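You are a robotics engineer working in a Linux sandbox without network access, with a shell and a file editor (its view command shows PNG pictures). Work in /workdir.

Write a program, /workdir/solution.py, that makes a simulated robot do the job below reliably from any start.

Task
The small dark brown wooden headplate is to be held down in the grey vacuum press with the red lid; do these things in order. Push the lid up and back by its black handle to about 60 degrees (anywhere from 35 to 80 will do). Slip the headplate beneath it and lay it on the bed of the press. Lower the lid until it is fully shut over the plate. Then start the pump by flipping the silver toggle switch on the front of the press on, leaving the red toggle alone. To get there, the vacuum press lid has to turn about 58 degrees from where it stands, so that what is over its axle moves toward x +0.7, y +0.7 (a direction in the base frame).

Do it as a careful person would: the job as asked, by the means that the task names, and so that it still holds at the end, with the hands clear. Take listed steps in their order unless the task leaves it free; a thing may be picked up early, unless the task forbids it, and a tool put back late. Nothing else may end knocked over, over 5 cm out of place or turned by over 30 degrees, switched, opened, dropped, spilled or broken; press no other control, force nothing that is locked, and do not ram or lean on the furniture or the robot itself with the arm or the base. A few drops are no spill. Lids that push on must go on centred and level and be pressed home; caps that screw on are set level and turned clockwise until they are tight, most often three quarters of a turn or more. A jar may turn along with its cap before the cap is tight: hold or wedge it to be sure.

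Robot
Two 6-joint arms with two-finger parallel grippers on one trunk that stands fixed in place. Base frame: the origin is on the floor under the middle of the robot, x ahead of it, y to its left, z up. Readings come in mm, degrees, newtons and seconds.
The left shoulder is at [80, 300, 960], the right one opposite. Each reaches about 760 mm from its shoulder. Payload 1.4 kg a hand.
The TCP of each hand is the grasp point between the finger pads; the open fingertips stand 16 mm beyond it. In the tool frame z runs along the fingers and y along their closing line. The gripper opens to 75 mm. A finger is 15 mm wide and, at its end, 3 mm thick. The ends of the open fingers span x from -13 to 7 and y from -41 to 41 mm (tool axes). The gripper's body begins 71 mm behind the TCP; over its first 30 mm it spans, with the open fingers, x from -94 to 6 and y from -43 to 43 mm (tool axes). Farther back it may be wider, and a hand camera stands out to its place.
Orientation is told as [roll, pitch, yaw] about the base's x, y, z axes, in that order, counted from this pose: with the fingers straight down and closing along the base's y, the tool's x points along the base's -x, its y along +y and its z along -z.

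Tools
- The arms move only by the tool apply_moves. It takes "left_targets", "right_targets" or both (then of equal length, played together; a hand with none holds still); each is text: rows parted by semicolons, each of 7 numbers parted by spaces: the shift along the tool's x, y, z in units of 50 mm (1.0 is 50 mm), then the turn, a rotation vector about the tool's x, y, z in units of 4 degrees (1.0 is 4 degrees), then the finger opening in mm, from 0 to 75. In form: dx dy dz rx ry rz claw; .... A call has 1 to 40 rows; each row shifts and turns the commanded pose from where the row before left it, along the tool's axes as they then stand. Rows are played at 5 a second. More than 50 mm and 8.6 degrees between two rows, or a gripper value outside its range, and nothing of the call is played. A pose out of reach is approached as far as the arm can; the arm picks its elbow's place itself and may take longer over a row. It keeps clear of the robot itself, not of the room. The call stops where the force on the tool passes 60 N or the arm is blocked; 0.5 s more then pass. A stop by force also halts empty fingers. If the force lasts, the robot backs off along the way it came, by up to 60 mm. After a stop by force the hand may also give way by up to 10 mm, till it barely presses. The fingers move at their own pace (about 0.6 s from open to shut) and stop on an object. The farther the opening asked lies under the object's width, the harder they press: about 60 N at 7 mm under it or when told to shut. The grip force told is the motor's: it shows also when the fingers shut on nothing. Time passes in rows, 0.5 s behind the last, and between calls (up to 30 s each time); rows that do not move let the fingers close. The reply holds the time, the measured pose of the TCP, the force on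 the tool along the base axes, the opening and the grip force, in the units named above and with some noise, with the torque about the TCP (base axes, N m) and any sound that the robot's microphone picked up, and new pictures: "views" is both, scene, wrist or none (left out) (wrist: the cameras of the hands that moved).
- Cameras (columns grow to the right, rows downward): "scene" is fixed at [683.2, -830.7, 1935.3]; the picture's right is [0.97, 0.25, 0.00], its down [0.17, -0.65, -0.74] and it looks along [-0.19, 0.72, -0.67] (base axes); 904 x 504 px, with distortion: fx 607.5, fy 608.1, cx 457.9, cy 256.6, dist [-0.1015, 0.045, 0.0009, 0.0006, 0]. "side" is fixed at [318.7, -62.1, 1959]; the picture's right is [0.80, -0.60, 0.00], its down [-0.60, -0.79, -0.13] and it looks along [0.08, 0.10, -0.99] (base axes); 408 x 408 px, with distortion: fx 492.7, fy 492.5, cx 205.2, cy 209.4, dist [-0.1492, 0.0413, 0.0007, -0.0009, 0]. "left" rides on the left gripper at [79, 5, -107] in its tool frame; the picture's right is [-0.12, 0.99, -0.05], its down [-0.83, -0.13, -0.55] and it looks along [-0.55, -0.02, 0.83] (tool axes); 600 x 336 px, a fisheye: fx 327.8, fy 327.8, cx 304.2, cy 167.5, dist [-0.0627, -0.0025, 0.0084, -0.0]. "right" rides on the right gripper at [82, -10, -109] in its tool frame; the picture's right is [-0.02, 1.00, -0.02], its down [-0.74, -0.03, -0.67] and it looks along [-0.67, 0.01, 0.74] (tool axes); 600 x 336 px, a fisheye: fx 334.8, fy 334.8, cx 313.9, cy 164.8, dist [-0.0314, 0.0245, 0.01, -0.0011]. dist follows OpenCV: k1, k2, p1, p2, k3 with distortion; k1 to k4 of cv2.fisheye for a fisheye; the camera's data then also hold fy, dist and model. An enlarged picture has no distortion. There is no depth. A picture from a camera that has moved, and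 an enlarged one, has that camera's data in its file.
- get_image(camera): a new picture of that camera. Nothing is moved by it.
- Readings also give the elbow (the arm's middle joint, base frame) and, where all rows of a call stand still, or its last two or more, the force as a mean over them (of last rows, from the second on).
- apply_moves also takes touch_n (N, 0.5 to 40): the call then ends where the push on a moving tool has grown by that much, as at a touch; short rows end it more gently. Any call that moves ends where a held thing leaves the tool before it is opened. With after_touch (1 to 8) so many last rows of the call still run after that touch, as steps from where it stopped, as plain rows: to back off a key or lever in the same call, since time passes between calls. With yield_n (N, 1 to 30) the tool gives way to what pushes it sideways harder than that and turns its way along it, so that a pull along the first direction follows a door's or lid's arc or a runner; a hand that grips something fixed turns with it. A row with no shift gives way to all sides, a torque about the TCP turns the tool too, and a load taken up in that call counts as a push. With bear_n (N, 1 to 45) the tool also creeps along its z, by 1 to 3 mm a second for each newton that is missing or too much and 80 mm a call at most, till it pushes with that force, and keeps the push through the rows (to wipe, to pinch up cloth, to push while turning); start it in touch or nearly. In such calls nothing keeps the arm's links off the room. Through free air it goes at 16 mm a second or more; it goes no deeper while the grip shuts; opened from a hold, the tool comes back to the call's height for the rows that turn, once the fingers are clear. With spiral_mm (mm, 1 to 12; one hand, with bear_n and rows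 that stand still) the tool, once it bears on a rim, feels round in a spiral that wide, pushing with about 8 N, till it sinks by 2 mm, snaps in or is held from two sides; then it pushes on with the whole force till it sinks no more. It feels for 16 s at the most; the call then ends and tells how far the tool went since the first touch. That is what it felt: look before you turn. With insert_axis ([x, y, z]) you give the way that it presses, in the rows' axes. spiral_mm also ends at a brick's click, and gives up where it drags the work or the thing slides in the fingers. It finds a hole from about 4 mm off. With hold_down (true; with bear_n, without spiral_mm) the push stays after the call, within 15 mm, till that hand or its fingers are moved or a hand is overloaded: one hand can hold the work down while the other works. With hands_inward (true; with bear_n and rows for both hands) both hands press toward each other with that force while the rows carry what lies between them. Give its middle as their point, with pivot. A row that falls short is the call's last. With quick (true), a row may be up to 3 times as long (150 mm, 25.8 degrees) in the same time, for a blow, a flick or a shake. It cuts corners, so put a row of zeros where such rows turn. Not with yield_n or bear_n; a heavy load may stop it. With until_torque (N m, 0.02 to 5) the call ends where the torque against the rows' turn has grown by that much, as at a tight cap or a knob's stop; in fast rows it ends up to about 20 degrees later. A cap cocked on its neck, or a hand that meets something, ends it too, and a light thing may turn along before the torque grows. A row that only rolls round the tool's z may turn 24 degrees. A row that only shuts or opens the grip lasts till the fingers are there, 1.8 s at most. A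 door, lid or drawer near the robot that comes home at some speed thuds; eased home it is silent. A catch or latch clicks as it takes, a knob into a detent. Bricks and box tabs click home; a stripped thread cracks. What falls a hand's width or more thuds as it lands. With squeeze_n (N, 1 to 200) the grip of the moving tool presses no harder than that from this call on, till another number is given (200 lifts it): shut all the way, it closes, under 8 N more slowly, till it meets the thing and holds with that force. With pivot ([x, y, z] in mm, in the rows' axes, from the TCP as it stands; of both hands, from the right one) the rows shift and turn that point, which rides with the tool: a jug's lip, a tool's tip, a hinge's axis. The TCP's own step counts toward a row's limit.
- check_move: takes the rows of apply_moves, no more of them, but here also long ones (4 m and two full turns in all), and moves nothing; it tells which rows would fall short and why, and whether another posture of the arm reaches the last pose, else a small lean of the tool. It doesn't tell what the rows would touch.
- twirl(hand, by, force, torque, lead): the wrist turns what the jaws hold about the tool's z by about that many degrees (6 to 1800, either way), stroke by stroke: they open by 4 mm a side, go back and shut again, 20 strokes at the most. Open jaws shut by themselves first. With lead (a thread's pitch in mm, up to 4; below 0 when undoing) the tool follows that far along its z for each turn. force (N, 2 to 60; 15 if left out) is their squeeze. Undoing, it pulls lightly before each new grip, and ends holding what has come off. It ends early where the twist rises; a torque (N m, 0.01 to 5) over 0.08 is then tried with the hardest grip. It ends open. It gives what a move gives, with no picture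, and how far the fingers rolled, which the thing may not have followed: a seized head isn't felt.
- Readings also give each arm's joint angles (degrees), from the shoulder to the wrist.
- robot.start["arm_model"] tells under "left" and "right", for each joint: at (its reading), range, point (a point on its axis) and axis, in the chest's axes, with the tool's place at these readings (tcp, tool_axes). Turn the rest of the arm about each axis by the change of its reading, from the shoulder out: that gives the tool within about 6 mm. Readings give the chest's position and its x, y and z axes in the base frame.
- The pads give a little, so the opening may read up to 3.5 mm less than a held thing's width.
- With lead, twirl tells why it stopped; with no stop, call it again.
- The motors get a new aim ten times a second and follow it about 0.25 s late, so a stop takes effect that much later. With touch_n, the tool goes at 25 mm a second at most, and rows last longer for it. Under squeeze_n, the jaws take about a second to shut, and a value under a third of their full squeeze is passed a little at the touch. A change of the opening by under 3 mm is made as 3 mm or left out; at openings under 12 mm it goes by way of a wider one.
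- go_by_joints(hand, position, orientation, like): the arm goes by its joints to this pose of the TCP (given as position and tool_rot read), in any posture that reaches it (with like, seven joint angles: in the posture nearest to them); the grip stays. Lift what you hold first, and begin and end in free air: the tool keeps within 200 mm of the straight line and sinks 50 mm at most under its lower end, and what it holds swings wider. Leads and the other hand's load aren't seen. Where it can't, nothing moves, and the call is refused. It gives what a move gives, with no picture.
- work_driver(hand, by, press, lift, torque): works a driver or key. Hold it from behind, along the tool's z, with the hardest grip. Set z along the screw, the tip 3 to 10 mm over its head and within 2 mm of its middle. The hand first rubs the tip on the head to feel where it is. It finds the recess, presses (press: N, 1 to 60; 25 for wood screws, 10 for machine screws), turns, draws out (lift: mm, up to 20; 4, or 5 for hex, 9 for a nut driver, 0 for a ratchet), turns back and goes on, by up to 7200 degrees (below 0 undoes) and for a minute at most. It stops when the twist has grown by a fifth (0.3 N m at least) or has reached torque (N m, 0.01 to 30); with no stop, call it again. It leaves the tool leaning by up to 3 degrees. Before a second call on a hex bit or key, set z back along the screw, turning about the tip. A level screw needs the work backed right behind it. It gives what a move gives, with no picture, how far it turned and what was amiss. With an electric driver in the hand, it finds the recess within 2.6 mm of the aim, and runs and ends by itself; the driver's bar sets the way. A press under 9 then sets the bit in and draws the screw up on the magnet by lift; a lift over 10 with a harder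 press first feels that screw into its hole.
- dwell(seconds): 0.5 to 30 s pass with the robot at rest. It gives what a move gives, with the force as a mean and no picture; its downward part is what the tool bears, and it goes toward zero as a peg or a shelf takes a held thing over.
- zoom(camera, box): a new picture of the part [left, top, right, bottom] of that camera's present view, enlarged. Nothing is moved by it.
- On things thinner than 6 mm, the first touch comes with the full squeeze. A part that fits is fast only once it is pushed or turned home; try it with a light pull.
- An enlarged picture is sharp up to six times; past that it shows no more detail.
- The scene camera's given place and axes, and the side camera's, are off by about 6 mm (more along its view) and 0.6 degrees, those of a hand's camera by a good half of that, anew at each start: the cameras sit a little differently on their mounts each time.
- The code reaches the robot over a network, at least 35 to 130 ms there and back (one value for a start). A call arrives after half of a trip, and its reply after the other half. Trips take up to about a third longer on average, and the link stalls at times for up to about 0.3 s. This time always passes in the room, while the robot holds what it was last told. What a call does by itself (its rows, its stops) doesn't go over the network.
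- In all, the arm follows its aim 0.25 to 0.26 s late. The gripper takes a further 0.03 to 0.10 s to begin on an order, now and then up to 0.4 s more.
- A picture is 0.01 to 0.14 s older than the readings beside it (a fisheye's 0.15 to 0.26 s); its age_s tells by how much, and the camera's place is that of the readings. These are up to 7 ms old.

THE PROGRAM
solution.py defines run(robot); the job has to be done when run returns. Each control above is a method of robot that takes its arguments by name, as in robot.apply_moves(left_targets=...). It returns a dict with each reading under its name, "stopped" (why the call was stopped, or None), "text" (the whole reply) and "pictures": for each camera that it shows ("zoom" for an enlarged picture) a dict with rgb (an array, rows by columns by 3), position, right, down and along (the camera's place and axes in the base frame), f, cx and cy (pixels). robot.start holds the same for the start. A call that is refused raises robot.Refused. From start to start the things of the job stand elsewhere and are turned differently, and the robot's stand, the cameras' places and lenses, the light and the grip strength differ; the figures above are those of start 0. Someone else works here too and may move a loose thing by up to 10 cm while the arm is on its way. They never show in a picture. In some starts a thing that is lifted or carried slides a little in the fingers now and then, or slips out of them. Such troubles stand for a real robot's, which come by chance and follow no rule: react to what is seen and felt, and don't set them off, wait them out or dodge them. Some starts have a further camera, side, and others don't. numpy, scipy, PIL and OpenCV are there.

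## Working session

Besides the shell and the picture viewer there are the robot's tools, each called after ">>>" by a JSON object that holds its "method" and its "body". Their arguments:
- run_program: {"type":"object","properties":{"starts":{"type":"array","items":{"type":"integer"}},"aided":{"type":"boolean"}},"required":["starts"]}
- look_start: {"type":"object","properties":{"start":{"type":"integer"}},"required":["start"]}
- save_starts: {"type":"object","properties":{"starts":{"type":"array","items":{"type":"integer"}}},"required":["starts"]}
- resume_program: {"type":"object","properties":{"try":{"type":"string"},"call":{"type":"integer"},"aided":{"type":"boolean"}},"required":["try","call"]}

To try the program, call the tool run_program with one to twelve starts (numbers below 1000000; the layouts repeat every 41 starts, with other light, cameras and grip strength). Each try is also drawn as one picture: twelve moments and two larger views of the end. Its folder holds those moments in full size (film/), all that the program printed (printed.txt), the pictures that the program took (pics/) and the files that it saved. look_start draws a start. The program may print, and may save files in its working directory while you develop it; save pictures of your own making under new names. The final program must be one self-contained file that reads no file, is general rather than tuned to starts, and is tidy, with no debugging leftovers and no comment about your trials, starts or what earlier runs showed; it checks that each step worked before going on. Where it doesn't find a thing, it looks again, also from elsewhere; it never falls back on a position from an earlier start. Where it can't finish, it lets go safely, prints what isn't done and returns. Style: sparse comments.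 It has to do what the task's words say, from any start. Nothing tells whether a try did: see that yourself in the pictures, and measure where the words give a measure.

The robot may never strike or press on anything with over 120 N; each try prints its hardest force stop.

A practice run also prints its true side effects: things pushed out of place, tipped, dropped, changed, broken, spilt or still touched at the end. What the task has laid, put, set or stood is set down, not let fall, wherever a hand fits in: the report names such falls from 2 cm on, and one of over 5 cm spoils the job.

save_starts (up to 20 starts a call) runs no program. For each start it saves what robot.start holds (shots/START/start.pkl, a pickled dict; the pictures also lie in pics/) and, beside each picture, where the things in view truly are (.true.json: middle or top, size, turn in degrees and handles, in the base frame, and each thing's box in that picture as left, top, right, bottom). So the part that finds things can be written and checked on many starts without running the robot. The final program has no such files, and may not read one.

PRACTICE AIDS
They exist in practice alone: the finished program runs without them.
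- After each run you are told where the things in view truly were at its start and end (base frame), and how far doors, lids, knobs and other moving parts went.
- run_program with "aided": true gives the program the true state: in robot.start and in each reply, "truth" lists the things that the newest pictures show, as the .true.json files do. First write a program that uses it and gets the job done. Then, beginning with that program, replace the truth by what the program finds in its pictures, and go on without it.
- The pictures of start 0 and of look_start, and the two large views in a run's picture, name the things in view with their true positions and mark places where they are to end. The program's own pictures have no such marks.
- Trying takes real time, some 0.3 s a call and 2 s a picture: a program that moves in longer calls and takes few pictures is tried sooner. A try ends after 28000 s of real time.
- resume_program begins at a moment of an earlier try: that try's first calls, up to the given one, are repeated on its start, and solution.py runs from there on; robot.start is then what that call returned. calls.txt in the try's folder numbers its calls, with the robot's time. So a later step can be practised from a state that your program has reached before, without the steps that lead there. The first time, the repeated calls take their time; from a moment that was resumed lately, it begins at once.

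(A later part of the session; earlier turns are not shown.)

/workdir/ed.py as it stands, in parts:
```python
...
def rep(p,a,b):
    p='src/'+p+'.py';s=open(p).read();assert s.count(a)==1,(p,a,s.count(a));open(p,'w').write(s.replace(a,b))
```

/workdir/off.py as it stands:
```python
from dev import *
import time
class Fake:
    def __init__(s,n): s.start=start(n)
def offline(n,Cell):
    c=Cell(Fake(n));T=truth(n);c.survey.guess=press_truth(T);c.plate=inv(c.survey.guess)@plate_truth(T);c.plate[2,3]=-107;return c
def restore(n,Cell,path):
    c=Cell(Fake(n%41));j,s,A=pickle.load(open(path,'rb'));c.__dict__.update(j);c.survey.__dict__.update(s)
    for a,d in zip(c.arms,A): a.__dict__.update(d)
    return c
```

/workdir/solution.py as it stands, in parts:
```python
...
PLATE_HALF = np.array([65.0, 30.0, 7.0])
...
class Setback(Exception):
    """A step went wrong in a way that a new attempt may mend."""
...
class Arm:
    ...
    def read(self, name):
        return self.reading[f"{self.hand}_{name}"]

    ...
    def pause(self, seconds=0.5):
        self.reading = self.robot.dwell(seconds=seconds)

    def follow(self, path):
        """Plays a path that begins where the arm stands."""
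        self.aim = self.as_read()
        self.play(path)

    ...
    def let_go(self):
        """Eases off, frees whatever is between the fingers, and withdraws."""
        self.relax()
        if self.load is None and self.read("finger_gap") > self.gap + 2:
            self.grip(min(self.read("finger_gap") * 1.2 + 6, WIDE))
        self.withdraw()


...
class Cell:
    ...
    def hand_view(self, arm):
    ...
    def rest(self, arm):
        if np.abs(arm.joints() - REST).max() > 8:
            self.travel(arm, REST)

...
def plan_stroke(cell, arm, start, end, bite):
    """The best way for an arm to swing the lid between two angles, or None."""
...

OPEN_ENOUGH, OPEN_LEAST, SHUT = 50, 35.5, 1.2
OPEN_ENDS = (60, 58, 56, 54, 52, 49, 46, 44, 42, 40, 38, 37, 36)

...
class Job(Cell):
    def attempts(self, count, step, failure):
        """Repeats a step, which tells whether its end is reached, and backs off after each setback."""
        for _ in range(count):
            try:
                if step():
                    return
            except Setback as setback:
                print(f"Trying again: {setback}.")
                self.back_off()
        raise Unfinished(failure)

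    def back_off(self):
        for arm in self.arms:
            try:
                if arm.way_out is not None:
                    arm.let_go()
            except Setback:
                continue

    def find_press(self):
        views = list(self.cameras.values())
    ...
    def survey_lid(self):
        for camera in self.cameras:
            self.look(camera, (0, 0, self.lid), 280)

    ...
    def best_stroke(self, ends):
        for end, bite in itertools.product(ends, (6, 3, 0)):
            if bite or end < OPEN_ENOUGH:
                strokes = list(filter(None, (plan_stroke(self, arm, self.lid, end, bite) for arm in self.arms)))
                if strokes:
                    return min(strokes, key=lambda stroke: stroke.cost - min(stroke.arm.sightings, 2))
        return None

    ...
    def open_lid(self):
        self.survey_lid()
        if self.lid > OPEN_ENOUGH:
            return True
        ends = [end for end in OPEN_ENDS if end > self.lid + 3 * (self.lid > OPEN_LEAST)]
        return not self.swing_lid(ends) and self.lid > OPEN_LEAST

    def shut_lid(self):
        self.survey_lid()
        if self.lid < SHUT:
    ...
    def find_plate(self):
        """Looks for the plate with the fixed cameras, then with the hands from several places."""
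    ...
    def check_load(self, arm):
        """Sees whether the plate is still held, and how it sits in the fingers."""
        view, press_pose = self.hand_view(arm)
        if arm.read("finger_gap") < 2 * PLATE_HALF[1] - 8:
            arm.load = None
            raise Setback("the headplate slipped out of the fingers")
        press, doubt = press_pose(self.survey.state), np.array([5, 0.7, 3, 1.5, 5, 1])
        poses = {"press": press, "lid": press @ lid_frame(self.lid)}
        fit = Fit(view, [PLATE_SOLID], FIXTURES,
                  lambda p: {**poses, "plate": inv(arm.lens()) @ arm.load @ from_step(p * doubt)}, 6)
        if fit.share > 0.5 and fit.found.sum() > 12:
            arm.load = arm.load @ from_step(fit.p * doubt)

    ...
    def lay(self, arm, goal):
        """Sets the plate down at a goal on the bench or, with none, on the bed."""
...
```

```bash
cd /workdir && cat src/a_geom.py src/b_kin.py src/c_model.py
```

```text
import collections
import itertools
import re

import cv2
import numpy as np
from scipy.optimize import least_squares
from scipy.spatial.transform import Rotation

EX, EY, EZ = np.eye(3)


def unit(v):
    v = np.asarray(v, float)
    return v / np.maximum(np.linalg.norm(v, axis=-1, keepdims=True), 1e-12)


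def turn(axis, degrees):
    """Rotation matrices about x, y or z (0, 1, 2), for one angle or an array."""
    a = np.radians(np.asarray(degrees, float))
    i, j = (axis + 1) % 3, (axis + 2) % 3
    m = np.zeros(a.shape + (3, 3))
    m[..., axis, axis] = 1
    m[..., i, i] = m[..., j, j] = np.cos(a)
    m[..., j, i] = np.sin(a)
    m[..., i, j] = -np.sin(a)
    return m


def frame(rot=np.eye(3), at=(0, 0, 0)):
    rot, at = np.asarray(rot, float), np.asarray(at, float)
    t = np.zeros(np.broadcast_shapes(rot.shape[:-2], at.shape[:-1]) + (4, 4))
    t[..., :3, :3], t[..., :3, 3], t[..., 3, 3] = rot, at, 1
    return t


def shift(x, y, z):
    return frame(at=(x, y, z))


def inv(t):
    rot = np.swapaxes(t[..., :3, :3], -1, -2)
    return frame(rot, -(rot @ t[..., :3, 3:])[..., 0])


def carry(t, points):
    points = np.asarray(points, float)
    if points.ndim == 1:
        return t[..., :3, :3] @ points + t[..., :3, 3]
    return points @ np.swapaxes(t[..., :3, :3], -1, -2) + t[..., None, :3, 3]


def from_step(step):
    """Frame from a shift (mm) and a rotation vector (degrees)."""
    return frame(cv2.Rodrigues(np.radians(np.asarray(step[3:], float)))[0], step[:3])


def to_step(t):
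    return np.r_[t[:3, 3], Rotation.from_matrix(t[:3, :3]).as_rotvec(degrees=True)]


def between(a, b, share):
    return a @ from_step(to_step(inv(a) @ b) * share)


def heading(t):
    return np.degrees(np.arctan2(t[1, 0], t[0, 0]))


def tones(rgb):
    """Log brightness, redness and yellowness: steps in them don't depend on the light."""
    r, g, b = np.moveaxis(np.asarray(rgb, np.float32) + 15, -1, 0)
    return np.stack([0.6 * np.log(r + g), 1.5 * np.log(r / g), 1.2 * np.log(g / b)], -1)


def sample(image, pixels):
    at = np.asarray(pixels, np.float32)
    return cv2.remap(image, at[..., 0], at[..., 1], cv2.INTER_LINEAR, borderMode=cv2.BORDER_REPLICATE)


class View:
    """A picture with its lens and the pose of its camera."""

    def __init__(self, picture):
        self.rgb = np.ascontiguousarray(picture["rgb"], np.uint8)
        self.size = np.array(self.rgb.shape[1::-1])
        axes = np.column_stack([picture[k] for k in ("right", "down", "along")])
        self.pose = frame(Rotation.from_matrix(axes).as_matrix(), picture["position"])
        self.focal = np.array([picture["f"], picture.get("fy") or picture["f"]], float)
        self.centre = np.array([picture["cx"], picture["cy"]], float)
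        self.fisheye = picture.get("model") == "fisheye"
        dist = picture.get("dist")
        self.dist = np.r_[[] if dist is None else dist, np.zeros(5)][:5]
        self.smooth = cv2.GaussianBlur(self.rgb.astype(np.float32), (0, 0), 0.6)
        self.hidden = np.zeros(self.rgb.shape[:2], np.uint8)
        self.gradients = {}

    def pixels(self, points):
        """Pixels of points given in the camera's frame."""
        x, y, z = np.moveaxis(np.asarray(points, float), -1, 0)
        k = self.dist
        if self.fisheye:
            r = np.maximum(np.hypot(x, y), 1e-9)
            a = np.minimum(np.arctan2(r, z), 1.5)
            s = a * (1 + k[0] * a**2 + k[1] * a**4 + k[2] * a**6 + k[3] * a**8) / r
            u, v = x * s, y * s
        else:
            z = np.maximum(z, 0.6 * np.hypot(x, y) + 1e-6)
            x, y = x / z, y / z
            r2 = x * x + y * y
            s = 1 + k[0] * r2 + k[1] * r2**2 + k[4] * r2**3
            u = x * s + 2 * k[2] * x * y + k[3] * (r2 + 2 * x * x)
            v = y * s + k[2] * (r2 + 2 * y * y) + 2 * k[3] * x * y
        return np.stack([u, v], -1) * self.focal + self.centre

    def rays(self, pixels):
        """Unit rays, in the camera's frame, through pixels."""
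        flat = ((np.asarray(pixels, float) - self.centre) / self.focal).reshape(-1, 1, 2)
        if self.fisheye:
            flat = cv2.fisheye.undistortPoints(flat, np.eye(3), self.dist[:4])
        else:
            flat = cv2.undistortPoints(flat, np.eye(3), self.dist)
        return unit(np.c_[flat[:, 0], np.ones(len(flat))])

    def holds(self, pixels, border=0):
        return np.all((pixels >= border) & (pixels <= self.size - 1 - border), -1)

    def gradient(self, blur):
        if blur not in self.gradients:
            tone = cv2.GaussianBlur(tones(self.smooth), (0, 0), blur) * (2.5 * blur)
            self.gradients[blur] = np.concatenate(np.gradient(tone, axis=(1, 0)), -1)
        return self.gradients[blur]

    def hide(self, centres, radii):
        """Masks the hull of spheres given in the camera's frame."""
        around = unit(list(itertools.product((-1, 0, 1), repeat=3)))
        points = (centres[:, None] + radii[:, None, None] * around).reshape(-1, 3)
        if (points[:, 2] > 0).all():
            cv2.fillConvexPoly(self.hidden, cv2.convexHull(self.pixels(points).astype(np.int32)), 255)
from a_geom import *  # build


class Chain:
    """Kinematics of one arm. Joints: swing, three pitches, wrist lean, wrist roll."""

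    def __init__(self, model, chest):
        points = np.array(model["point"], float)[[0, 1, 3, 4, 5, 6]] + chest
        axes = np.array(model["axis"], float)[[0, 1, 3, 4, 5, 6]]
        tool = frame(np.array(model["tool_axes"]).T, np.array(model["tcp"]) + chest)
        self.sign = np.array([axes[0, 2], 1, 1, 1, axes[0, 2], axes[0, 2]]).round()
        q = self.from_reading(model["at"])
        ends = [self.from_reading(end) for end in np.array(model["range"]).T]
        self.low, self.high = np.minimum(*ends), np.maximum(*ends)
        self.base = np.r_[points[0, :2], points[1, 2]]
        wrist = points[4] + axes[4] * (axes[4] @ (points[5] - points[4]))
        self.out = np.linalg.norm(points[1] - self.base)
        self.upper, self.fore = np.linalg.norm(np.diff(points[1:4], axis=0), axis=1)
        self.neck = np.linalg.norm(wrist - points[3])
        fore = turn(2, -q[0]) @ (points[3] - points[2])
        self.crook = np.degrees(np.arctan2(fore[0], fore[2])) - q[1] - q[2]
        self.hand = -carry(inv(tool), wrist)

    def from_reading(self, angles):
        return (np.array(angles, float)[[0, 1, 3, 4, 5, 6]] - [0, 0, 0, 0, 90, 0]) * self.sign

    def links(self, q):
        """Frames of upper arm, forearm, wrist housing, wrist and tool."""
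        q = np.asarray(q, float)
        swing = turn(2, q[..., 0])
        pitch = np.cumsum(q[..., 1:4], -1)
        upper = swing @ turn(1, pitch[..., 0])
        fore = swing @ turn(1, pitch[..., 1] + self.crook)
        neck = swing @ turn(1, pitch[..., 2])
        tool = neck @ turn(0, q[..., 4]) @ turn(2, q[..., 5])
        shoulder = self.base + self.out * swing[..., 0]
        elbow = shoulder + self.upper * upper[..., 2]
        knuckle = elbow + self.fore * fore[..., 2]
        wrist = knuckle + self.neck * neck[..., 2]
        return (frame(upper, shoulder), frame(fore, elbow), frame(neck, knuckle),
                frame(tool, wrist + tool @ self.hand))

    def tool(self, q):
        return self.links(q)[-1]

    def solve(self, tool):
        """Joint angles for tool poses. For those out of reach the elbow comes out straight."""
        rot = tool[..., :3, :3]
        wrist = tool[..., :3, 3] - rot @ self.hand - self.base
        swing = np.degrees(np.arctan2(wrist[..., 1], wrist[..., 0]))
        m = turn(2, -swing) @ rot
        lean = np.arcsin(np.clip(-m[..., 1, 2], -1, 1))
        pitch = (np.arctan2(m[..., 0, 2], m[..., 2, 2]) + 0.7) % (2 * np.pi) - 0.7
        roll = np.arctan2(m[..., 1, 0], m[..., 1, 1])
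        r = np.hypot(wrist[..., 0], wrist[..., 1]) - self.out - self.neck * np.sin(pitch)
        z = wrist[..., 2] - self.neck * np.cos(pitch)
        cos = (r * r + z * z - self.upper**2 - self.fore**2) / (2 * self.upper * self.fore)
        bend = np.arccos(np.clip(cos, -1, 1))
        lift = np.arctan2(r, z) - np.arctan2(self.fore * np.sin(bend), self.upper + self.fore * np.cos(bend))
        q = np.degrees(np.stack([np.radians(swing), lift, bend, pitch - lift - bend, lean, roll], -1))
        return q + np.array([0, 0, -1, 1, 0, 0]) * self.crook

    def spare(self, q):
        """Degrees left to the nearest joint limit, or a like measure for the straight elbow."""
        bend = np.maximum(q[..., 2] + self.crook, 0)
        return np.minimum(np.minimum(q - self.low, self.high - q).min(-1), bend**2 / 66)
from b_kin import *  # build

# Press frame: origin in the middle of the bed, x toward the hinge, y to the left, z up.
BENCH_Z = -114.0
LID_HALF = np.array([120.0, 165.0])
BED_HALF = np.array([90.0, 130.0])
RIM_TOP, LID_TOP = 28.8, 33.8
HINGE = np.array([124.0, 0.0, 28.0])
BAR = np.array([-100.0, 0.0, 68.0])
POST = 35.0
PUMP = np.array([-132.0, 130.0, -62.0])
VENT = np.array([-132.0, 50.0, -62.0])
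GAUGE = np.array([-141.0, -50.0, -65.0])
LEVER_ENDS = np.array([[0, 0, 0], [-28.5, 0, 0]])
LEVER_TIP = np.array([-25.0, 0.0, 0.0])
THROW = 25.0
PLATE_HALF = np.array([65.0, 30.0, 7.0])
WIDE = 75.0

# Keep-out boxes (low corner, high corner) in the frames of press, lid and robot.
BENCH_BOX = ((-190, -2000, -260), (700, 350, BENCH_Z))
LITTER_BOX = ((-190, -400, BENCH_Z), (200, 350, BENCH_Z + 16))
FLANGE_BOX = ((-131, -199, BENCH_Z), (131, 199, BENCH_Z + 5))
BODY_BOX = ((-132, -179, BENCH_Z), (130, 179, 0))
PUMP_BOX = ((-162, 125, -80), (-130, 135, -44))
BOARD_BOX = ((200, -2000, BENCH_Z), (236, 335, 86))
OUTLET_BOX = ((165, -150, -10), (200, -62, 86))
ROOM_BOXES = [
    BENCH_BOX,
    FLANGE_BOX,
    BODY_BOX,
    ((-162, 45, -80), (-130, 55, -44)),
    ((-143, -85, -100), (-130, -15, -30)),
    BOARD_BOX,
    OUTLET_BOX,
    ((200, 283, 86), (236, 318, 1500)),
    ((270, -2000, BENCH_Z), (700, 100, 450)),
    ((-130, -2000, BENCH_Z), (200, -385, 50)),
]
RIM_BOXES = [((-120, -165, -3.7), (-106, 165, RIM_TOP)), ((106, -165, -3.7), (120, 165, RIM_TOP)),
             ((-120, -165, -3.7), (120, -151, RIM_TOP)), ((-120, 151, -3.7), (120, 165, RIM_TOP))]
LID_BOX = ((-120, -165, RIM_TOP), (120, 165, LID_TOP))
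DIAPHRAGM_BOX = ((-104, -148, 22), (104, 148, RIM_TOP))
HANDLE_BOX = ((-105, -43, LID_TOP), (-95, 43, 73))
TRUNK_BOXES = [
    ((-75, -430, 0), (165, 430, 852)),
    ((-85, -35, 850), (-15, 35, 1700)),
    ((-130, -100, 1480), (90, 100, 1750)),
]

# The arm as spheres (x, y, z, radius) in the frames of its links.
UPPER_BALLS = [(0, 0, z, 38) for z in (0, 50, 100, 150, 200)] + [(0, 0, 264, 55)]
FORE_BALLS = [(-50, 0, 25, 48)] + [(-58 + 58 * s, 0, 14 + 238 * s, 35) for s in (0.25, 0.4, 0.55, 0.7, 0.85)]
NECK_BALLS = [(0, 0, 0, 45), (-40, 0, 38, 30), (-50, 0, 74, 33), (-74, 0, 74, 34)]
HAND_BALLS = ([(x, y, -72, 17) for x in (-80, -44, -8) for y in (-29, 0, 29)] + [(-85, 0, -98, 18)]
              + [(-44, 0, z, 32) for z in (-100, -125, -150, -178)] + [(x, 0, -120, 10) for x in (5, 30, 55)])
FINGER_BALLS = [(-2.5, 2, 13.5, 2.5), (4.5, 2, 13.5, 2.5), (-13, 3.5, 2, 3.5), (3, 4, 2, 4), (-24, 5, -10, 5),
                (1, 6, -10, 6), (-36, 8, -24, 8), (-1, 8, -24, 8), (-50, 14, -38, 12), (-27, 13, -38, 13),
                (-5, 13, -38, 12), (-68, 20, -47, 11), (-87, 20, -50, 11), (-2, 20, -52, 11), (-35, 20, -52, 11)]
PLATE_BALLS = [(x, y, 0, 8) for x in range(-60, 61, 20) for y in (-25, 0, 25) if y or abs(x) == 60]


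def lid_frame(angle):
    return frame(at=HINGE) @ frame(turn(1, angle)) @ frame(at=-HINGE)


def lever_frame(angle, pivot=PUMP):
    return frame(turn(1, angle), pivot)


def flat(plate):
    """The pose of the plate once it has sunk onto the bed or the bench beneath it."""
    floor = 0 if plate[2, 3] > BENCH_Z / 2 else BENCH_Z
    return frame(turn(2, heading(plate)), np.r_[plate[:2, 3], floor + PLATE_HALF[2]])


def hand_balls(lens, gap, load=None, slack=0.0):
    """Spheres of the hand. Fingers and load are shrunk by slack: they may come that much closer to things."""
    finger = np.array(FINGER_BALLS) + [0, gap / 2, 0, -slack]
    parts = [HAND_BALLS, [np.r_[carry(lens, -12 * EZ), 21]], finger, finger * [1, -1, 1, 1]]
    if load is not None:
        plate = np.array(PLATE_BALLS, float)
        parts.append(np.c_[carry(load, plate[:, :3]), plate[:, 3] - slack])
    return np.vstack(parts)


def finger_distance(points, gap):
    """Distance of points, in the tool frame, from the wedge that the fingers sweep as they close."""
    x, y, z = np.moveaxis(points, -1, 0)
    thick = np.interp(z, (-50, -12, 14), (23, 7.3, 2.7))
    return np.max([x - 7, z - 16, 0.72 * (z - 16) - 0.69 * (x + 5.5), np.abs(y) - gap / 2 - thick], 0)


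def arm_balls(chain, q, hand):
    parts = [np.array(b, float) for b in (UPPER_BALLS, FORE_BALLS, NECK_BALLS, hand)]
    centres = np.concatenate([carry(t, b[:, :3]) for t, b in zip(chain.links(q), parts)], -2)
    return centres, np.vstack(parts)[:, 3]


def box_distance(points, box):
    low, high = np.array(box, float)
    x, y, z = (np.abs(points[..., i] - (low[i] + high[i]) / 2) - (high[i] - low[i]) / 2 for i in range(3))
    outside = np.sqrt(np.maximum(x, 0)**2 + np.maximum(y, 0)**2 + np.maximum(z, 0)**2)
    return outside + np.minimum(np.maximum(np.maximum(x, y), z), 0)


def ball_gaps(a, a_radii, b, b_radii):
    square = (a * a).sum(-1)[..., :, None] + (b * b).sum(-1)[..., None, :] - 2 * a @ np.swapaxes(b, -1, -2)
    return (np.sqrt(np.maximum(square, 0)) - a_radii[:, None] - b_radii).min((-1, -2))


class Space:
    """Clearance of one arm from the room, the robot and the other arm."""

    def __init__(self, arm, hand, boxes):
        self.arm, self.chain, self.hand, self.boxes, self.other = arm, arm.chain, hand, boxes, None

    def clearance(self, q):
        centres, radii = arm_balls(self.chain, q, self.hand)
        links = len(UPPER_BALLS) + len(FORE_BALLS) - 2
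        tip = len(radii) - len(self.hand)
        least = ball_gaps(centres[..., :links, :], radii[:links], centres[..., tip:, :], radii[tip:]) + 15
        centres, radii = centres[..., 2:, :], radii[2:]
        for pose, boxes in self.boxes + [(np.eye(4), TRUNK_BOXES)]:
            local = carry(inv(pose), centres)
            for box in boxes:
                least = np.minimum(least, (box_distance(local, box) - radii).min(-1))
        if self.other is not None:
            least = np.minimum(least, ball_gaps(centres, radii, *self.other) - 15)
        return least

    def regular(self, q):
        """Whether the arm is off its singular postures."""
        wrist = carry(self.chain.tool(q), -self.chain.hand) - self.chain.base
        ahead = (wrist * turn(2, q[..., 0])[..., 0]).sum(-1)
        return (q[..., 1] > -42) & (np.abs(q[..., 4]) < 80) & (ahead > 100)

    def trace(self, corners, step=18.0):
        """Joint-space polyline, sampled so that no part moves much more than step mm."""
        path = [np.array(corners[:1])]
        for a, b in zip(corners, corners[1:]):
            path.append(np.linspace(a, b, int(self.length([a, b]) / step) + 2)[1:])
        return np.vstack(path)

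    @staticmethod
    def length(corners):
        return np.linalg.norm(np.diff(corners, axis=0) * [9, 8, 7, 4.5, 3.5, 2.5], axis=1).sum()

    def route(self, start, goal, margin=30.0, allowed=None):
        """Short clear path in joint space, or None. The margin tapers to that of the two ends."""
        ends = np.array([start, goal])
        end_clear = self.clearance(ends)
        rng = np.random.default_rng(int(100 * np.abs(ends).sum()))

        def need(q):
            away = np.linalg.norm((q[:, None] - ends) * [9, 8, 7, 4.5, 3.5, 2.5], axis=-1)
            return np.minimum(margin, (end_clear - 2 + 0.12 * away).min(1))

        def fine(q):
            good = self.regular(q) & (self.arm.spare(q) > 0.5) & (self.clearance(q) >= need(q))
            return good if allowed is None else good & allowed(self.chain.tool(q))

        def free(a, b):
            q = self.trace([a, b])[1:-1]
            return not len(q) or (fine(q[::4]).all() and fine(q).all())

        if free(start, goal):
            return self.trace([start, goal])
        trees = [[(ends[0], None)], [(ends[1], None)]]
        for attempt in range(400):
            own, far = trees[attempt % 2], trees[1 - attempt % 2]
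            samples = self.scatter(own[rng.integers(len(own))][0], far[0][0], rng)
            good = fine(samples)
            if not good.any():
                continue
            q = samples[good.argmax()]
            near = min(own, key=lambda node: self.length([node[0], q]))
            if not free(near[0], q):
                continue
            own.append((q, near))
            meet = min(far, key=lambda node: self.length([node[0], q]))
            if free(q, meet[0]):
                halves = []
                for node in (own[-1], meet):
                    halves.append([])
                    while node:
                        halves[-1].append(node[0])
                        node = node[1]
                corners = halves[attempt % 2][::-1] + halves[1 - attempt % 2]
                return self.trace(self.shorten(corners, free, rng))
        return None

    def scatter(self, q, toward, rng, count=10):
        """Random postures around one, changed either by the joints or by shifting and swivelling the tool."""
        size = rng.choice([4, 10, 25])
        if rng.random() < 0.5:
            return q + rng.random((count, 1))**3 * (toward - q) + size * rng.normal(size=(count, 6))
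        tool = self.chain.tool(q)
        rot = turn(2, 1.5 * size * rng.normal(size=count)) @ tool[:3, :3]
        return self.chain.solve(frame(rot, tool[:3, 3] + 5 * size * rng.normal(size=(count, 3))))

    @staticmethod
    def shorten(corners, free, rng):
        for _ in range(30):
            if len(corners) < 3:
                break
            i, j = np.sort(rng.choice(len(corners) - 1, 2, replace=False))
            a, b = (corners[k] + rng.random() * (corners[k + 1] - corners[k]) for k in (i, j))
            if free(a, b):
                corners = corners[:i + 1] + [a, b] + corners[j + 1:]
        return corners
```

```bash
cd /workdir && cat src/d_fit.py src/e_see.py
```

```text
from c_model import *  # build

RED, MAROON, BLACK, PANEL, GREY = (180, 90, 68), (130, 45, 33), (32, 28, 25), (46, 42, 39), (85, 81, 76)
WOOD, WHITE, WALNUT, STEEL = (145, 100, 53), (200, 175, 140), (76, 51, 37), (130, 112, 92)


class Box:
    def __init__(self, part, box, paint):
        self.part, self.paint = part, paint
        self.low, self.high = np.array(box, float)

    def hit(self, eye, rays):
        rays = np.where(np.abs(rays) < 1e-9, 1e-9, rays)
        a, b = (self.low - eye) / rays, (self.high - eye) / rays
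        near, far = np.minimum(a, b).max(1), np.maximum(a, b).min(1)
        return np.where((near < far) & (near > 0), near, np.inf)

    def edges(self, eye):
        for k in range(3):
            i, j = (k + 1) % 3, (k + 2) % 3
            for a, b in itertools.product((self.low, self.high), repeat=2):
                start = self.low.copy()
                start[i], start[j] = a[i], b[j]
                end = start.copy()
                end[k] = self.high[k]
                facing = (eye - start) * (2 * start - self.low - self.high) > 0
                if facing[i] or facing[j]:
                    yield start, end


class Rod:
    def __init__(self, part, ends, radius, paint):
        self.part, self.paint, self.radius = part, paint, radius
        self.start, self.end = np.array(ends, float)
        self.axis, self.length = unit(self.end - self.start), np.linalg.norm(self.end - self.start)

    def hit(self, eye, rays):
        up, rise = (eye - self.start) @ self.axis, rays @ self.axis + 1e-12
        off, flat = eye - self.start - up * self.axis, rays - rise[:, None] * self.axis
        a, b = (flat * flat).sum(1) + 1e-12, flat @ off
        root = np.sqrt(np.maximum(b * b - a * (off @ off - self.radius**2), 0))
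        caps = np.array([-up / rise, (self.length - up) / rise])
        near, far = np.maximum((-b - root) / a, caps.min(0)), np.minimum((root - b) / a, caps.max(0))
        return np.where((near < far) & (near > 0), near, np.inf)

    def edges(self, eye):
        side = self.radius * unit(np.cross(self.axis, eye - self.start))
        yield self.start + side, self.end + side
        yield self.start - side, self.end - side
        a = np.linspace(0, 2 * np.pi, int(self.radius) + 8)[:, None]
        for centre in (self.start, self.end):
            ring = centre + np.cos(a) * side + np.sin(a) * np.cross(self.axis, side)
            yield from zip(ring, ring[1:])


class Fan:
    """Triangles that share their first corner."""

    def __init__(self, part, corners, paint):
        self.part, self.paint, self.corners = part, paint, np.array(corners, float)

    def hit(self, eye, rays):
        near = np.full(len(rays), np.inf)
        for a, b in self.edges(eye):
            mix = rays @ np.linalg.inv(np.array([self.corners[0], a, b]) - eye)
            inside = (mix > 0).all(1)
            near[inside] = np.minimum(near[inside], 1 / mix[inside].sum(1))
        return near

    def edges(self, eye):
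        return zip(self.corners[1:], self.corners[2:])


BACKDROP = [
    Box("press", BENCH_BOX, WOOD),
    Box("press", BOARD_BOX, WOOD),
    Box("press", OUTLET_BOX, None),
    Box("press", ((-110, -155, -4), (110, 155, 0)), BLACK),
    Rod("press", (GAUGE + 10 * EX, GAUGE), 35, PANEL),
]
PRESS_SOLIDS = [
    Box("press", ((-130.3, -198.5, BENCH_Z), (130.3, 198.5, BENCH_Z + 1.5)), GREY),
    Box("press", ((-130.5, -178, BENCH_Z + 1.5), (130, 178, -3.7)), GREY),
    Box("press", ((-131, -174.6, BENCH_Z + 1.6), (-125, 174.6, -11)), PANEL),
    Rod("press", (GAUGE, GAUGE - 0.2 * EX), 32.8, WHITE),
    Rod("press", carry(lever_frame(-THROW, VENT), LEVER_ENDS), 3.9, MAROON),
] + [Box("press", box, BLACK) for box in RIM_BOXES]
LID_SOLIDS = [Box("lid", LID_BOX, RED), Box("lid", DIAPHRAGM_BOX, RED),
              Rod("lid", (BAR - 42.5 * EY, BAR + 42.5 * EY), 4.7, BLACK)]
LID_SOLIDS += [Rod("lid", ((BAR[0], y, LID_TOP), BAR + y * EY), 3.6, BLACK) for y in (-POST, POST)]
FIXTURES = PRESS_SOLIDS + LID_SOLIDS + BACKDROP
LEVER_SOLID = Rod("lever", LEVER_ENDS, 3.6, STEEL)
PLATE_SOLID = Box("plate", (-PLATE_HALF, PLATE_HALF), WALNUT)
FINGER_OUTLINE = np.array([(7, 0, -63), (7, 23.2, -63), (7, 23.1, -50.3), (7, 7.3, -12), (7, 2.7, 14.2),
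                           (7, 0.4, 16), (-5.5, 0, 16), (-42, 2.5, -19), (-75, 4.8, -50)])


def finger_solids(gap):
    return [Fan("hand", (FINGER_OUTLINE + gap / 2 * EY) * [1, side, 1], PANEL) for side in (1, -1)]


def cast(solids, poses, rays):
    """Distance to, and index of, the first solid along each ray from the camera."""
    local = {part: (inv(t)[:3, 3], rays @ t[:3, :3]) for part, t in poses.items()}
    hits = np.array([s.hit(*local[s.part]) for s in solids])
    return hits.min(0), np.where(np.isfinite(hits.min(0)), hits.argmin(0), -1)


class Outline:
    """The visible edge points of a set of solids, each with the colour step expected across it."""

    def __init__(self, view, traced, others, poses, spacing=6.0, border=4):
        solids = traced + others
        points, tangents, owners = [np.zeros((0, 3))], [np.zeros((0, 3))], []
        for n, solid in enumerate(traced):
            pose = poses[solid.part]
            run = 0.0
            for start, end in solid.edges(inv(pose)[:3, 3]):
                dense = np.linspace(start, end, int(np.linalg.norm(end - start) / 1.5) + 2)
                steps = np.linalg.norm(np.diff(view.pixels(carry(pose, dense)), axis=0), axis=1)
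                marks = np.r_[run, run + np.cumsum(steps)]
                run = marks[-1]
                chosen = ((dense[1:] + dense[:-1]) / 2)[np.diff(marks // spacing) > 0]
                points.append(chosen)
                tangents.append(np.tile(unit(end - start), (len(chosen), 1)))
                owners += [n] * len(chosen)
        self.points, self.owner = np.vstack(points), np.array(owners, int)
        self.part = np.array([s.part for s in solids])[self.owner]
        seen = self.placed(poses)
        pixels = view.pixels(seen)
        along = unit(view.pixels(self.placed(poses, self.points + np.vstack(tangents))) - pixels)
        self.normal = along[:, ::-1] * [1, -1]
        keep = view.holds(pixels, border) & (seen[:, 2] > 15)
        self.step = np.zeros((len(keep), 3))
        if keep.any():
            keep[keep] = sample(view.hidden, pixels[keep][None])[0] == 0
        if keep.any():
            at, normal, depth = pixels[keep], self.normal[keep], np.linalg.norm(seen[keep], axis=1)
            paints = tones([s.paint or [np.nan] * 3 for s in solids] + [WOOD])
            (far_a, a), (far_b, b) = (cast(solids, poses, view.rays(at + d * normal)) for d in (1.5, -1.5))
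            self.step[keep] = step = np.nan_to_num(paints[a] - paints[b])
            clear = cast(solids, poses, unit(seen[keep]))[0] > depth - 2.5
            own = (a == self.owner[keep]) | (b == self.owner[keep])
            keep[keep] = clear & own & (np.linalg.norm(step, axis=1) > 0.2)
        for name in ("points", "owner", "part", "normal", "step"):
            setattr(self, name, getattr(self, name)[keep])
        self.size = np.linalg.norm(self.step, axis=1)
        self.weight = np.minimum(self.size / 0.7, 1)

    def placed(self, poses, points=None):
        points = self.points if points is None else points
        out = np.zeros_like(points)
        for part, pose in poses.items():
            out[self.part == part] = carry(pose, points[self.part == part])
        return out

    def match(self, steps):
        """How well colour steps (..., point, 3) agree with the expected ones, 0 to 1."""
        along = (steps * self.step).sum(-1) / self.size
        likeness = np.maximum(along, 0) / np.sqrt((steps * steps).sum(-1) + 1e-6)
        return np.tanh(2.2 * along / self.size) * likeness**2


class Fit:
    """Lays the edges of the traced solids over a picture. place(p) gives each part's pose in the
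    camera's frame, for numbers p that are expected to be 0 with a deviation of 1."""

    def __init__(self, view, traced, others, place, count):
        self.view, self.traced, self.others, self.place = view, traced, others, place
        self.p, self.spread, self.outline = np.zeros(count), np.eye(count), None
        self.score, self.share, self.found = -np.inf, 0.0, np.zeros(0, bool)
        for p in [self.p] + self.guesses():
            self.refine(p)

    def slopes(self, outline, p):
        seen = outline.placed(self.place(p))
        return seen, np.array([(outline.placed(self.place(p + 0.01 * e)) - seen) / 0.01 for e in np.eye(len(p))])

    def guesses(self):
        """Annealed random search, from blurred edges to sharp ones."""
        view, rng = self.view, np.random.default_rng(1)
        outline = Outline(view, self.traced, self.others, self.place(self.p), 11.0, -25)
        if len(outline.points) < 8:
            return []
        seen, slopes = self.slopes(outline, self.p)
        moves = ((view.pixels(seen + 0.01 * slopes) - view.pixels(seen)) * outline.normal).sum(-1) / 0.01
        stiffness = moves @ moves.T / moves.shape[1]
        cloud = self.p + 1.3 * rng.normal(size=(1500, len(self.p)))
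        for blur in (10, 7, 5, 3.5, 2.5):
            pixels = view.pixels(seen + np.tensordot(cloud - self.p, slopes, 1))
            slope = sample(view.gradient(blur), pixels)
            steps = slope[..., :3] * outline.normal[:, :1] + slope[..., 3:] * outline.normal[:, 1:]
            shown = view.holds(pixels, 2) & (sample(view.hidden, pixels) == 0)
            score = np.where(shown, outline.match(steps), 0.25) @ outline.weight / outline.weight.sum()
            best = cloud[np.argsort(0.003 * (cloud * cloud).sum(1) - score)[:60]]
            jitter = np.linalg.cholesky(np.linalg.inv(4 * np.eye(len(self.p)) + stiffness * (2.2 / blur)**2))
            cloud = np.vstack([best, np.repeat(best, 10, 0) + rng.normal(size=(600, len(self.p))) @ jitter.T])
        picks = []
        for p in best:
            if all((p - other) @ stiffness @ (p - other) > 16 for other in picks):
                picks.append(p)
        return picks[:3]

    def refine(self, p):
        view = self.view
        for round_, reach in enumerate((10, 7, 5, 3, 3)):
            if round_ in (0, 3):
                outline = Outline(view, self.traced, self.others, self.place(p))
                if len(outline.points) < 8:
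                    return
            seen, slopes = self.slopes(outline, p)
            pixels = view.pixels(seen)
            offset, strength = self.nearest_edges(outline, pixels, reach)
            moves = (((view.pixels(seen + 0.01 * slopes) - pixels) * outline.normal).sum(-1) / 0.01).T
            change = np.zeros(len(p))
            for scale in (reach / 2, reach / 3, reach / 4):
                weight = outline.weight * strength / (1 + ((offset - moves @ change) / scale)**2)**2 / 4
                spread = np.linalg.inv(moves.T * weight @ moves + np.eye(len(p)))
                change = spread @ (moves.T @ (weight * offset) - p)
            p = p + change
        found = (np.abs(offset - moves @ change) < 1.6) & (strength > 0.3)
        score = outline.weight @ (found - 0.4) - 0.5 * p @ p
        if score > self.score:
            self.p, self.score, self.spread, self.outline, self.found = p, score, spread, outline, found
            self.share = outline.weight @ found / outline.weight.sum()

    def nearest_edges(self, outline, pixels, reach):
        offsets = np.arange(-reach - 2, reach + 2.1, 0.5)
        at = pixels + offsets[:, None, None] * outline.normal
        across = outline.normal[:, ::-1] * [1.2, -1.2]
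        rgb = sum(sample(self.view.smooth, at + k * across) for k in (-1, 0, 1)) / 3
        tone = tones(rgb)
        match = outline.match(tone[8:] - tone[:-8])
        offsets = offsets[4:-4]
        sharp = np.linalg.norm(rgb[6:-2] - rgb[2:-6], axis=-1)
        pick = (match * np.sqrt(sharp) * np.exp(-0.5 * (offsets[:, None] / reach)**2)).argmax(0)
        near = np.abs(offsets[:, None] - offsets[pick]) <= 1.5
        weight = np.maximum(sharp * near - 0.6 * (sharp * near).max(0), 0) + 1e-9
        return offsets @ weight / weight.sum(0), match[pick, np.arange(len(pick))]

    def support(self, solids):
        """How many edge points of these solids were found, and their share of the visible ones."""
        if self.outline is None:
            return 0, 0.0
        own = np.isin(self.outline.owner, [self.traced.index(s) for s in solids])
        return self.found[own].sum(), self.found[own].sum() / max(own.sum(), 1)
from d_fit import *  # build

HANDS = ("left", "right")
CAMERA_DOUBT = (7, 7, 14, 0.6, 0.6, 0.6)
PRESS_DOUBT = (20, 20, 20, 0.01, 0.01, 4)
ARM_DOUBTS = {"joints": (0.8, 0.8, 0.5, 3.5, 2.2, 3.5), "stand": (1.8, 2.5, 1.8, 0.35, 0.3, 0.5),
              "lens": (2.5, 3.2, 5, 0.3, 0.3, 0.3)}
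ARM_DRIFTS = {"joints": (0.12, 0.12, 0.12, 0.3, 0.3, 0.3), "stand": (0.8, 0.8, 0.8, 0, 0, 0)}


class Survey:
    """Kalman estimate of how far the press, the cameras and the joints are from where they are read."""

    def __init__(self):
        doubts = {"press": PRESS_DOUBT, "scene": CAMERA_DOUBT, "side": CAMERA_DOUBT}
        doubts.update({(hand, kind): d for hand in HANDS for kind, d in ARM_DOUBTS.items()})
        self.slot = {name: slice(6 * n, 6 * n + 6) for n, name in enumerate(doubts)}
        self.cov = np.diag(np.concatenate(list(doubts.values()))**2)
        self.state = np.zeros(len(self.cov))
        self.guess = np.eye(4)

    def error(self, name, state=None):
        return (self.state if state is None else state)[self.slot[name]]

    def press(self, state=None):
        return self.guess @ from_step(self.error("press", state))

    def loosen(self, hand, amount):
        for kind, drift in ARM_DRIFTS.items():
            slot = self.slot[hand, kind]
            self.cov[slot, slot] += amount * np.diag(np.square(drift))

    def modes(self, pose):
        """The six changes of state, one deviation each, that move pose(state)."""
        back = inv(pose(self.state))
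        slope = np.array([to_step(pose(self.state + 0.01 * e) @ back) for e in np.eye(len(self.state))]).T / 0.01
        return self.cov @ slope.T @ np.linalg.inv(np.linalg.cholesky(slope @ self.cov @ slope.T)).T

    def learn(self, modes, fit):
        self.state = self.state + modes @ fit.p[:6]
        self.cov = self.cov - modes @ (np.eye(6) - fit.spread[:6, :6]) @ modes.T


def flatten(view, plane, low, high, cell):
    """The picture seen square-on over part of a plane: tones, their camera points and which are in view."""
    x, y = np.meshgrid(np.arange(low[0], high[0], cell), np.arange(low[1], high[1], cell))
    points = carry(plane, np.stack([x, y, 0 * x], -1))
    pixels = view.pixels(points)
    shown = view.holds(pixels) & (sample(view.hidden, pixels) == 0)
    shown &= unit(points)[..., 2] > (0.2 if view.fisheye else 0.55)
    return tones(sample(view.smooth, pixels)), points, shown


def rectangles(value, shown, half, low, cell, count):
    """Poses and strengths of the rectangles in which value stands out most from all around them."""
    border = 3.5 * cell
    reach = int((np.hypot(*half) + 1.5 * border) / cell)
    grid = np.stack(np.meshgrid(*[np.arange(-reach, reach + 1) * cell] * 2), -1)
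    layers = (np.stack([np.ones_like(value), value, value**2], -1) * shown[..., None]).astype(np.float32)

    def patch(mask):
        sums = cv2.filter2D(layers, -1, (mask / mask.sum()).astype(np.float32), borderType=cv2.BORDER_CONSTANT)
        share = np.maximum(sums[..., 0], 1e-3)
        return share, sums[..., 1] / share, sums[..., 2] / share

    yaws, scores = np.arange(0, 180, 7.5), []
    for yaw in yaws:
        local = grid @ turn(2, yaw)[:2, :2]
        out = np.abs(local) - half
        share, mean, square = patch(out.max(-1) < -cell / 2)
        level = np.sqrt(np.maximum(square - mean**2, 0)) + 0.04
        score = 0
        for k, sign in itertools.product((0, 1), (-1, 1)):
            strip = (out[..., k] > cell / 2) & (out[..., k] < border) & (out[..., 1 - k] < 0)
            seen, around, _ = patch(strip & (sign * local[..., k] > 0))
            score = score + np.sqrt(seen) * np.arcsinh((mean - around) / level) / 4
        scores.append(np.where(share > 0.3, score * np.sqrt(share), 0))
    best, turned, found = np.max(scores, 0), np.argmax(scores, 0), []
    for _ in range(count):
        row, column = np.unravel_index(best.argmax(), best.shape)
        at = (low[0] + column * cell, low[1] + row * cell, 0)
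        if best[row, column] > 0.35:
            found.append(frame(turn(2, yaws[turned[row, column]]), at))
        cv2.circle(best, (int(column), int(row)), int(np.mean(half) / cell), 0, -1)
    return found


def search_press(view, height):
    """Pose of the press, from a red rectangle of the lid's size near the given height, and its score."""
    plane, low, cell = shift(0, 0, height + LID_TOP), (-500, -1400), 10.0
    tone, _, shown = flatten(view, inv(view.pose) @ plane, low, (1200, 1400), cell)
    best = (0.0, None)
    for spot in rectangles(tone @ [0, 1, -0.6], shown, LID_HALF, low, cell, 3):
        for yaw in (0, 180):
            guess = shift(0, 0, height) @ spot @ frame(turn(2, yaw))
            if inv(guess)[0, 3] > 0:
                continue

            def place(p, seen=inv(view.pose) @ guess):
                pose = seen @ from_step(p[:6] * [14, 14, 18, 0.6, 0.6, 4])
                return {"press": pose, "lid": pose @ lid_frame(2 * p[6])}

            fit = Fit(view, PRESS_SOLIDS + LID_SOLIDS, BACKDROP, place, 7)
            if fit.share > 0.5 and fit.score > best[0]:
                pose = view.pose @ place(fit.p)["press"]
                best = (fit.score, frame(turn(2, heading(pose)), pose[:3, 3]))
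    return best


def plate_spots(view, poses, inside):
    """Likely poses of the plate, in the press frame, on the bench or (inside) on the bed."""
    floor, low, high = (0, (-104, -149), (104, 149)) if inside else (BENCH_Z, (-188, -380), (198, 348))
    plane, cell = shift(0, 0, floor + 2 * PLATE_HALF[2]), 4.0
    tone, points, shown = flatten(view, poses["press"] @ plane, low, high, cell)
    points = points.reshape(-1, 3)
    depth, behind = cast(FIXTURES, poses, unit(points))
    ground = [n for n, solid in enumerate(FIXTURES) if solid.paint == (BLACK if inside else WOOD)]
    shown &= ((depth > np.linalg.norm(points, axis=1)) & np.isin(behind, ground)).reshape(shown.shape)
    contrast = unit(tones(WALNUT) - tones(PANEL if inside else WOOD))
    spots = rectangles(tone @ contrast, shown, PLATE_HALF[:2], low, cell, 3)
    return [shift(0, 0, floor + PLATE_HALF[2]) @ spot for spot in spots]


def read_gauge(view, press):
    """The vacuum in kPa that the gauge's red needle shows, or None if it isn't made out."""
    dial = press @ frame(np.column_stack([-EY, EZ, -EX]), GAUGE)
    scale = np.arange(-10, 110, 0.5)
    spokes = turn(2, 225 - 2.7 * scale)[:, None, :, 0] * np.arange(10, 24, 0.5)[:, None]
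    pixels = view.pixels(carry(dial, spokes.reshape(-1, 3))).reshape(len(scale), -1, 2)
    redness = tones(sample(view.smooth, pixels))[..., 1].mean(1)
    redness = np.convolve(redness - np.median(redness), np.ones(7) / 7, "same")
    peak = redness.argmax()
    rival = redness[np.abs(scale - scale[peak]) > 10].max()
    return scale[peak] if view.holds(pixels).all() and redness[peak] > max(2 * rival, 0.03) else None
```

```bash
cd /workdir && cat ed.py lg t27.py t18.py && cat > e1.py <<'EOF'
from ed import *
rep('i_job','''OPEN_ENOUGH, OPEN_LEAST, SHUT = 50, 35.5, 1.2
OPEN_ENDS = (60, 58, 56, 54, 52, 49, 46, 44, 42, 40, 38, 37, 36)''','''OPEN_ENOUGH, OPEN_LEAST, SHUT = 45, 35.5, 1.2
OPEN_ENDS = (60, 58, 56, 54, 52, 50, 48, 46, 44, 42, 40, 39, 38, 37, 36)''')
rep('i_job','''        for end, bite in itertools.product(ends, (6, 3, 0)):
            if bite or end < OPEN_ENOUGH:
                strokes = list(filter(None, (plan_stroke(self, arm, self.lid, end, bite) for arm in self.arms)))
''','''        for care, end, bite in itertools.product((1, 0.4), ends, (6, 3, 0)):
            if (bite or end <= 50) and not (care == 1 and 0 < end < 40):
                strokes = list(filter(None, (plan_stroke(self, arm, end, bite, care) for arm in self.arms)))
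''')
rep('i_job','''            except Setback as setback:
                print(f"Trying again''','''            except (Setback, self.robot.Refused) as setback:
                print(f"Trying again''')
rep('i_job','''                    arm.let_go()
            except Setback:
                continue

    def find_press''','''                    arm.let_go()
            except (Setback, self.robot.Refused):
                continue

    def find_press''')
rep('i_job','''        for arm in self.arms:
            if arm.load is not None:
                return self.lay(arm, None)
        self.find_plate()
''','''        self.survey_lid()
        for arm in self.arms:
            if arm.holds_plate():
                return self.lay(arm, None)
        if self.lid < OPEN_LEAST - 3:
            self.attempts(4, self.open_lid, "the lid doesn't stay open")
        self.find_plate()
''')
rep('i_job','''        view, press_pose = self.hand_view(arm)
        if arm.read("finger_gap") < 2 * PLATE_HALF[1] - 8:
            arm.load = None
            raise Setback("the headplate slipped out of the fingers")
''','''        view, press_pose = self.hand_view(arm)
        if not arm.holds_plate():
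            raise Setback("the headplate slipped out of the fingers")
''')
rep('f_arm','''    def follow(self, path):''','''    def holds_plate(self):
        if self.load is not None:
            self.pause()
            if self.read("finger_gap") < 2 * PLATE_HALF[1] - 8:
                self.load = None
        return self.load is not None

    def follow(self, path):''')
rep('i_job','''        self.back_off()
        for arm in self.arms:
            self.rest(arm)
        return True
''','''        self.back_off()
        for arm in self.arms:
            if arm.holds_plate():
                self.lay(arm, self.plate)
            self.rest(arm)
        return True
''')
EOF
python e1.py && ./mk z_dbg && python -c "import ast;ast.parse(open('solution.py').read())"
```

```text
def between(p,a,b,new):
    p='src/'+p+'.py';s=open(p).read();i=s.index(a);j=s.index(b,i+1) if b else len(s);open(p,'w').write(s[:i]+new+s[j:])
def rep(p,a,b):
    p='src/'+p+'.py';s=open(p).read();assert s.count(a)==1,(p,a,s.count(a));open(p,'w').write(s.replace(a,b))
#!/bin/bash
# usage: lg run start [from] [count]
grep -v "   fit \|TEXT \['stops so far[^']*'\]" runs/$1_start$2/dbg.txt | sed -e "s/array//g; s/the commanded pose is now the measured one//; s/  */ /g; s/\[ /[/g; s/ \]/]/g" | awk -v a=${3:-0} '$1>=a' | cut -c1-${W:-170} | head -${4:-200}
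import re,sys,glob,numpy as np
# tangential force and lag against lid angle
for f in sorted(glob.glob(f'runs/{sys.argv[1]}_*/dbg.txt')):
    mode=None;out={}
    for l in open(f):
        m=re.search(r'(OPEN_LID|SHUT_LID|LOAD_PLATE|START_PUMP)',l)
        if m: mode=m.group(1)
        if 'push' in l and mode in('OPEN_LID','SHUT_LID'):
            v=[np.array(x.split(),float) for x in re.findall(r'\[([-\d\. ]+)\]',l)[:3]]
            a=float(re.search(r'lid (-?[\d.]+)',l).group(1));t=np.array([np.sin(np.radians(a+10)),0,np.cos(np.radians(a+10))])
            out.setdefault(mode,[]).append('%.0f:%.1f/%.0f'%(a,v[0]@t,v[2]@t))
        if 'thud' in l: out.setdefault(mode,[]).append('THUD')
    for k in out:
        if k[:4] in sys.argv[2:]: print(f[9:-8],k[:4],*out[k])
from off import *
from h_plan import *
LID={4:38,8:40,20:49,23:49,24:49,1:49}
for s in map(int,sys.argv[1:]):
    c=offline(s,Cell);o=[s];c.lid=LID.get(s,53)
    for i in range(4):
        t=time.time();m=plan_plate(c)
        if m is None: o+=['NONE'];break
        o+=['|',round(m.cost,1),m.arm.hand[0],'slide' if m.sliding else 'lean %.0f'%np.degrees(np.arccos(-m.grip[2,2])),'t%.1f'%(time.time()-t)]
        if m.goal is None: o+=[(plan_laying(c,m.arm,m.grip)[1]@inv(m.grip))[:3,3].round()];break
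        o+=[(m.goal-c.plate)[:2,3].round(),round(heading(inv(c.plate)@m.goal))];c.plate=m.goal
    print(*o,flush=True)
```

```bash
cd /workdir && export OMP_NUM_THREADS=1 && (python t18.py $(seq 0 14) > /tmp/a.txt 2>&1 & python t18.py $(seq 15 29) > /tmp/b.txt 2>&1; wait; cat /tmp/a.txt /tmp/b.txt)
```

```text
0 | 4.2 l lean 56 t9.4 [-12.  18.   7.]
1 | 11.7 l slide t8.9 [-88.  43.] 0 | -0.0 l lean 64 t7.4 [-12.  18.   7.]
2 | 5.6 l lean 56 t10.2 [-12.  36.   7.]
3 | 0.3 l lean 56 t7.9 [-0.  0.  7.]
4 | 8.6 l lean 72 t6.5 [-167.   17.] 60 | -0.0 r lean 72 t6.2 [-12.  36.  14.]
5 | 6.6 l lean 8 t12.4 [ 9. -4.] -75 | 0.0 l lean 56 t11.7 [-0.  0.  7.]
6 | 11.6 l slide t9.7 [-74.   7.] 0 | -0.0 l lean 56 t8.7 [-12.  18.   7.]
7 | 0.0 r lean 56 t8.0 [-0.  0.  7.]
8 | 22.8 l slide t6.7 [-236.    6.] 0 | 6.3 l lean 24 t6.6 [ 0. 14.] 15 | -0.0 l lean 72 t6.2 [-12.  72.  14.]
9 | 0.0 r lean 56 t7.8 [-0.  0.  7.]
10 | 12.0 r slide t10.4 [-63.  24.] 0 | 0.0 r lean 56 t9.5 [-0.  0.  7.]
11 | 6.5 l lean 40 t9.5 [-0.  8.] 75 | 0.0 r lean 56 t8.5 [-0.  0.  7.]
12 | 1.1 r lean 48 t9.1 [-0.  0.  7.]
13 | 5.6 r lean 64 t8.3 [-0.  0. 14.]
14 | 3.1 r lean 48 t6.9 [-12.   0.   7.]
15 | -0.0 l lean 64 t9.1 [-0.  0.  7.]
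16 | 2.2 l lean 40 t8.8 [-12.  18.   7.]
17 | 23.3 r slide t9.8 [-122.    2.] 0 | 7.1 r lean 16 t9.5 [0. 0.] -75 | 0.0 r lean 56 t8.9 [-0.  0.  7.]
18 | 10.7 l lean 80 t8.8 [-75.  -3.] 90 | 0.0 r lean 56 t8.3 [-0.  0.  7.]
19 | 6.7 l lean 0 t9.8 [-100.    9.] -30 | 0.0 r lean 64 t8.4 [0. 0. 7.]
20 | -0.0 r lean 64 t6.5 [-0.  0.  7.]
21 | 1.4 r lean 48 t7.8 [-0.  0.  7.]
22 | 23.2 l slide t10.1 [-179.    2.] 0 | 6.6 l lean 40 t10.0 [25.  0.] 105 | 0.0 r lean 56 t8.8 [-0.  0.  7.]
23 | 11.2 l lean 48 t7.3 [-66.  -6.] 0 | -0.0 r lean 56 t6.9 [-12.   0.   7.]
24 | -0.0 l lean 64 t6.8 [-12.  54.   7.]
25 | 6.3 l lean 32 t14.4 [-1. -3.] 45 | 0.0 r lean 56 t13.5 [-0.  0.  7.]
26 | 0.0 r lean 56 t7.6 [-0.  0.  7.]
27 | 6.7 l lean 56 t9.4 [-12.  54.   7.]
28 | 22.8 r slide t8.0 [-212.  -11.] 0 | 6.3 r lean 48 t7.5 [-24.   0.   7.]
29 | 5.9 l lean 56 t8.9 [-0.  0.  7.]
```

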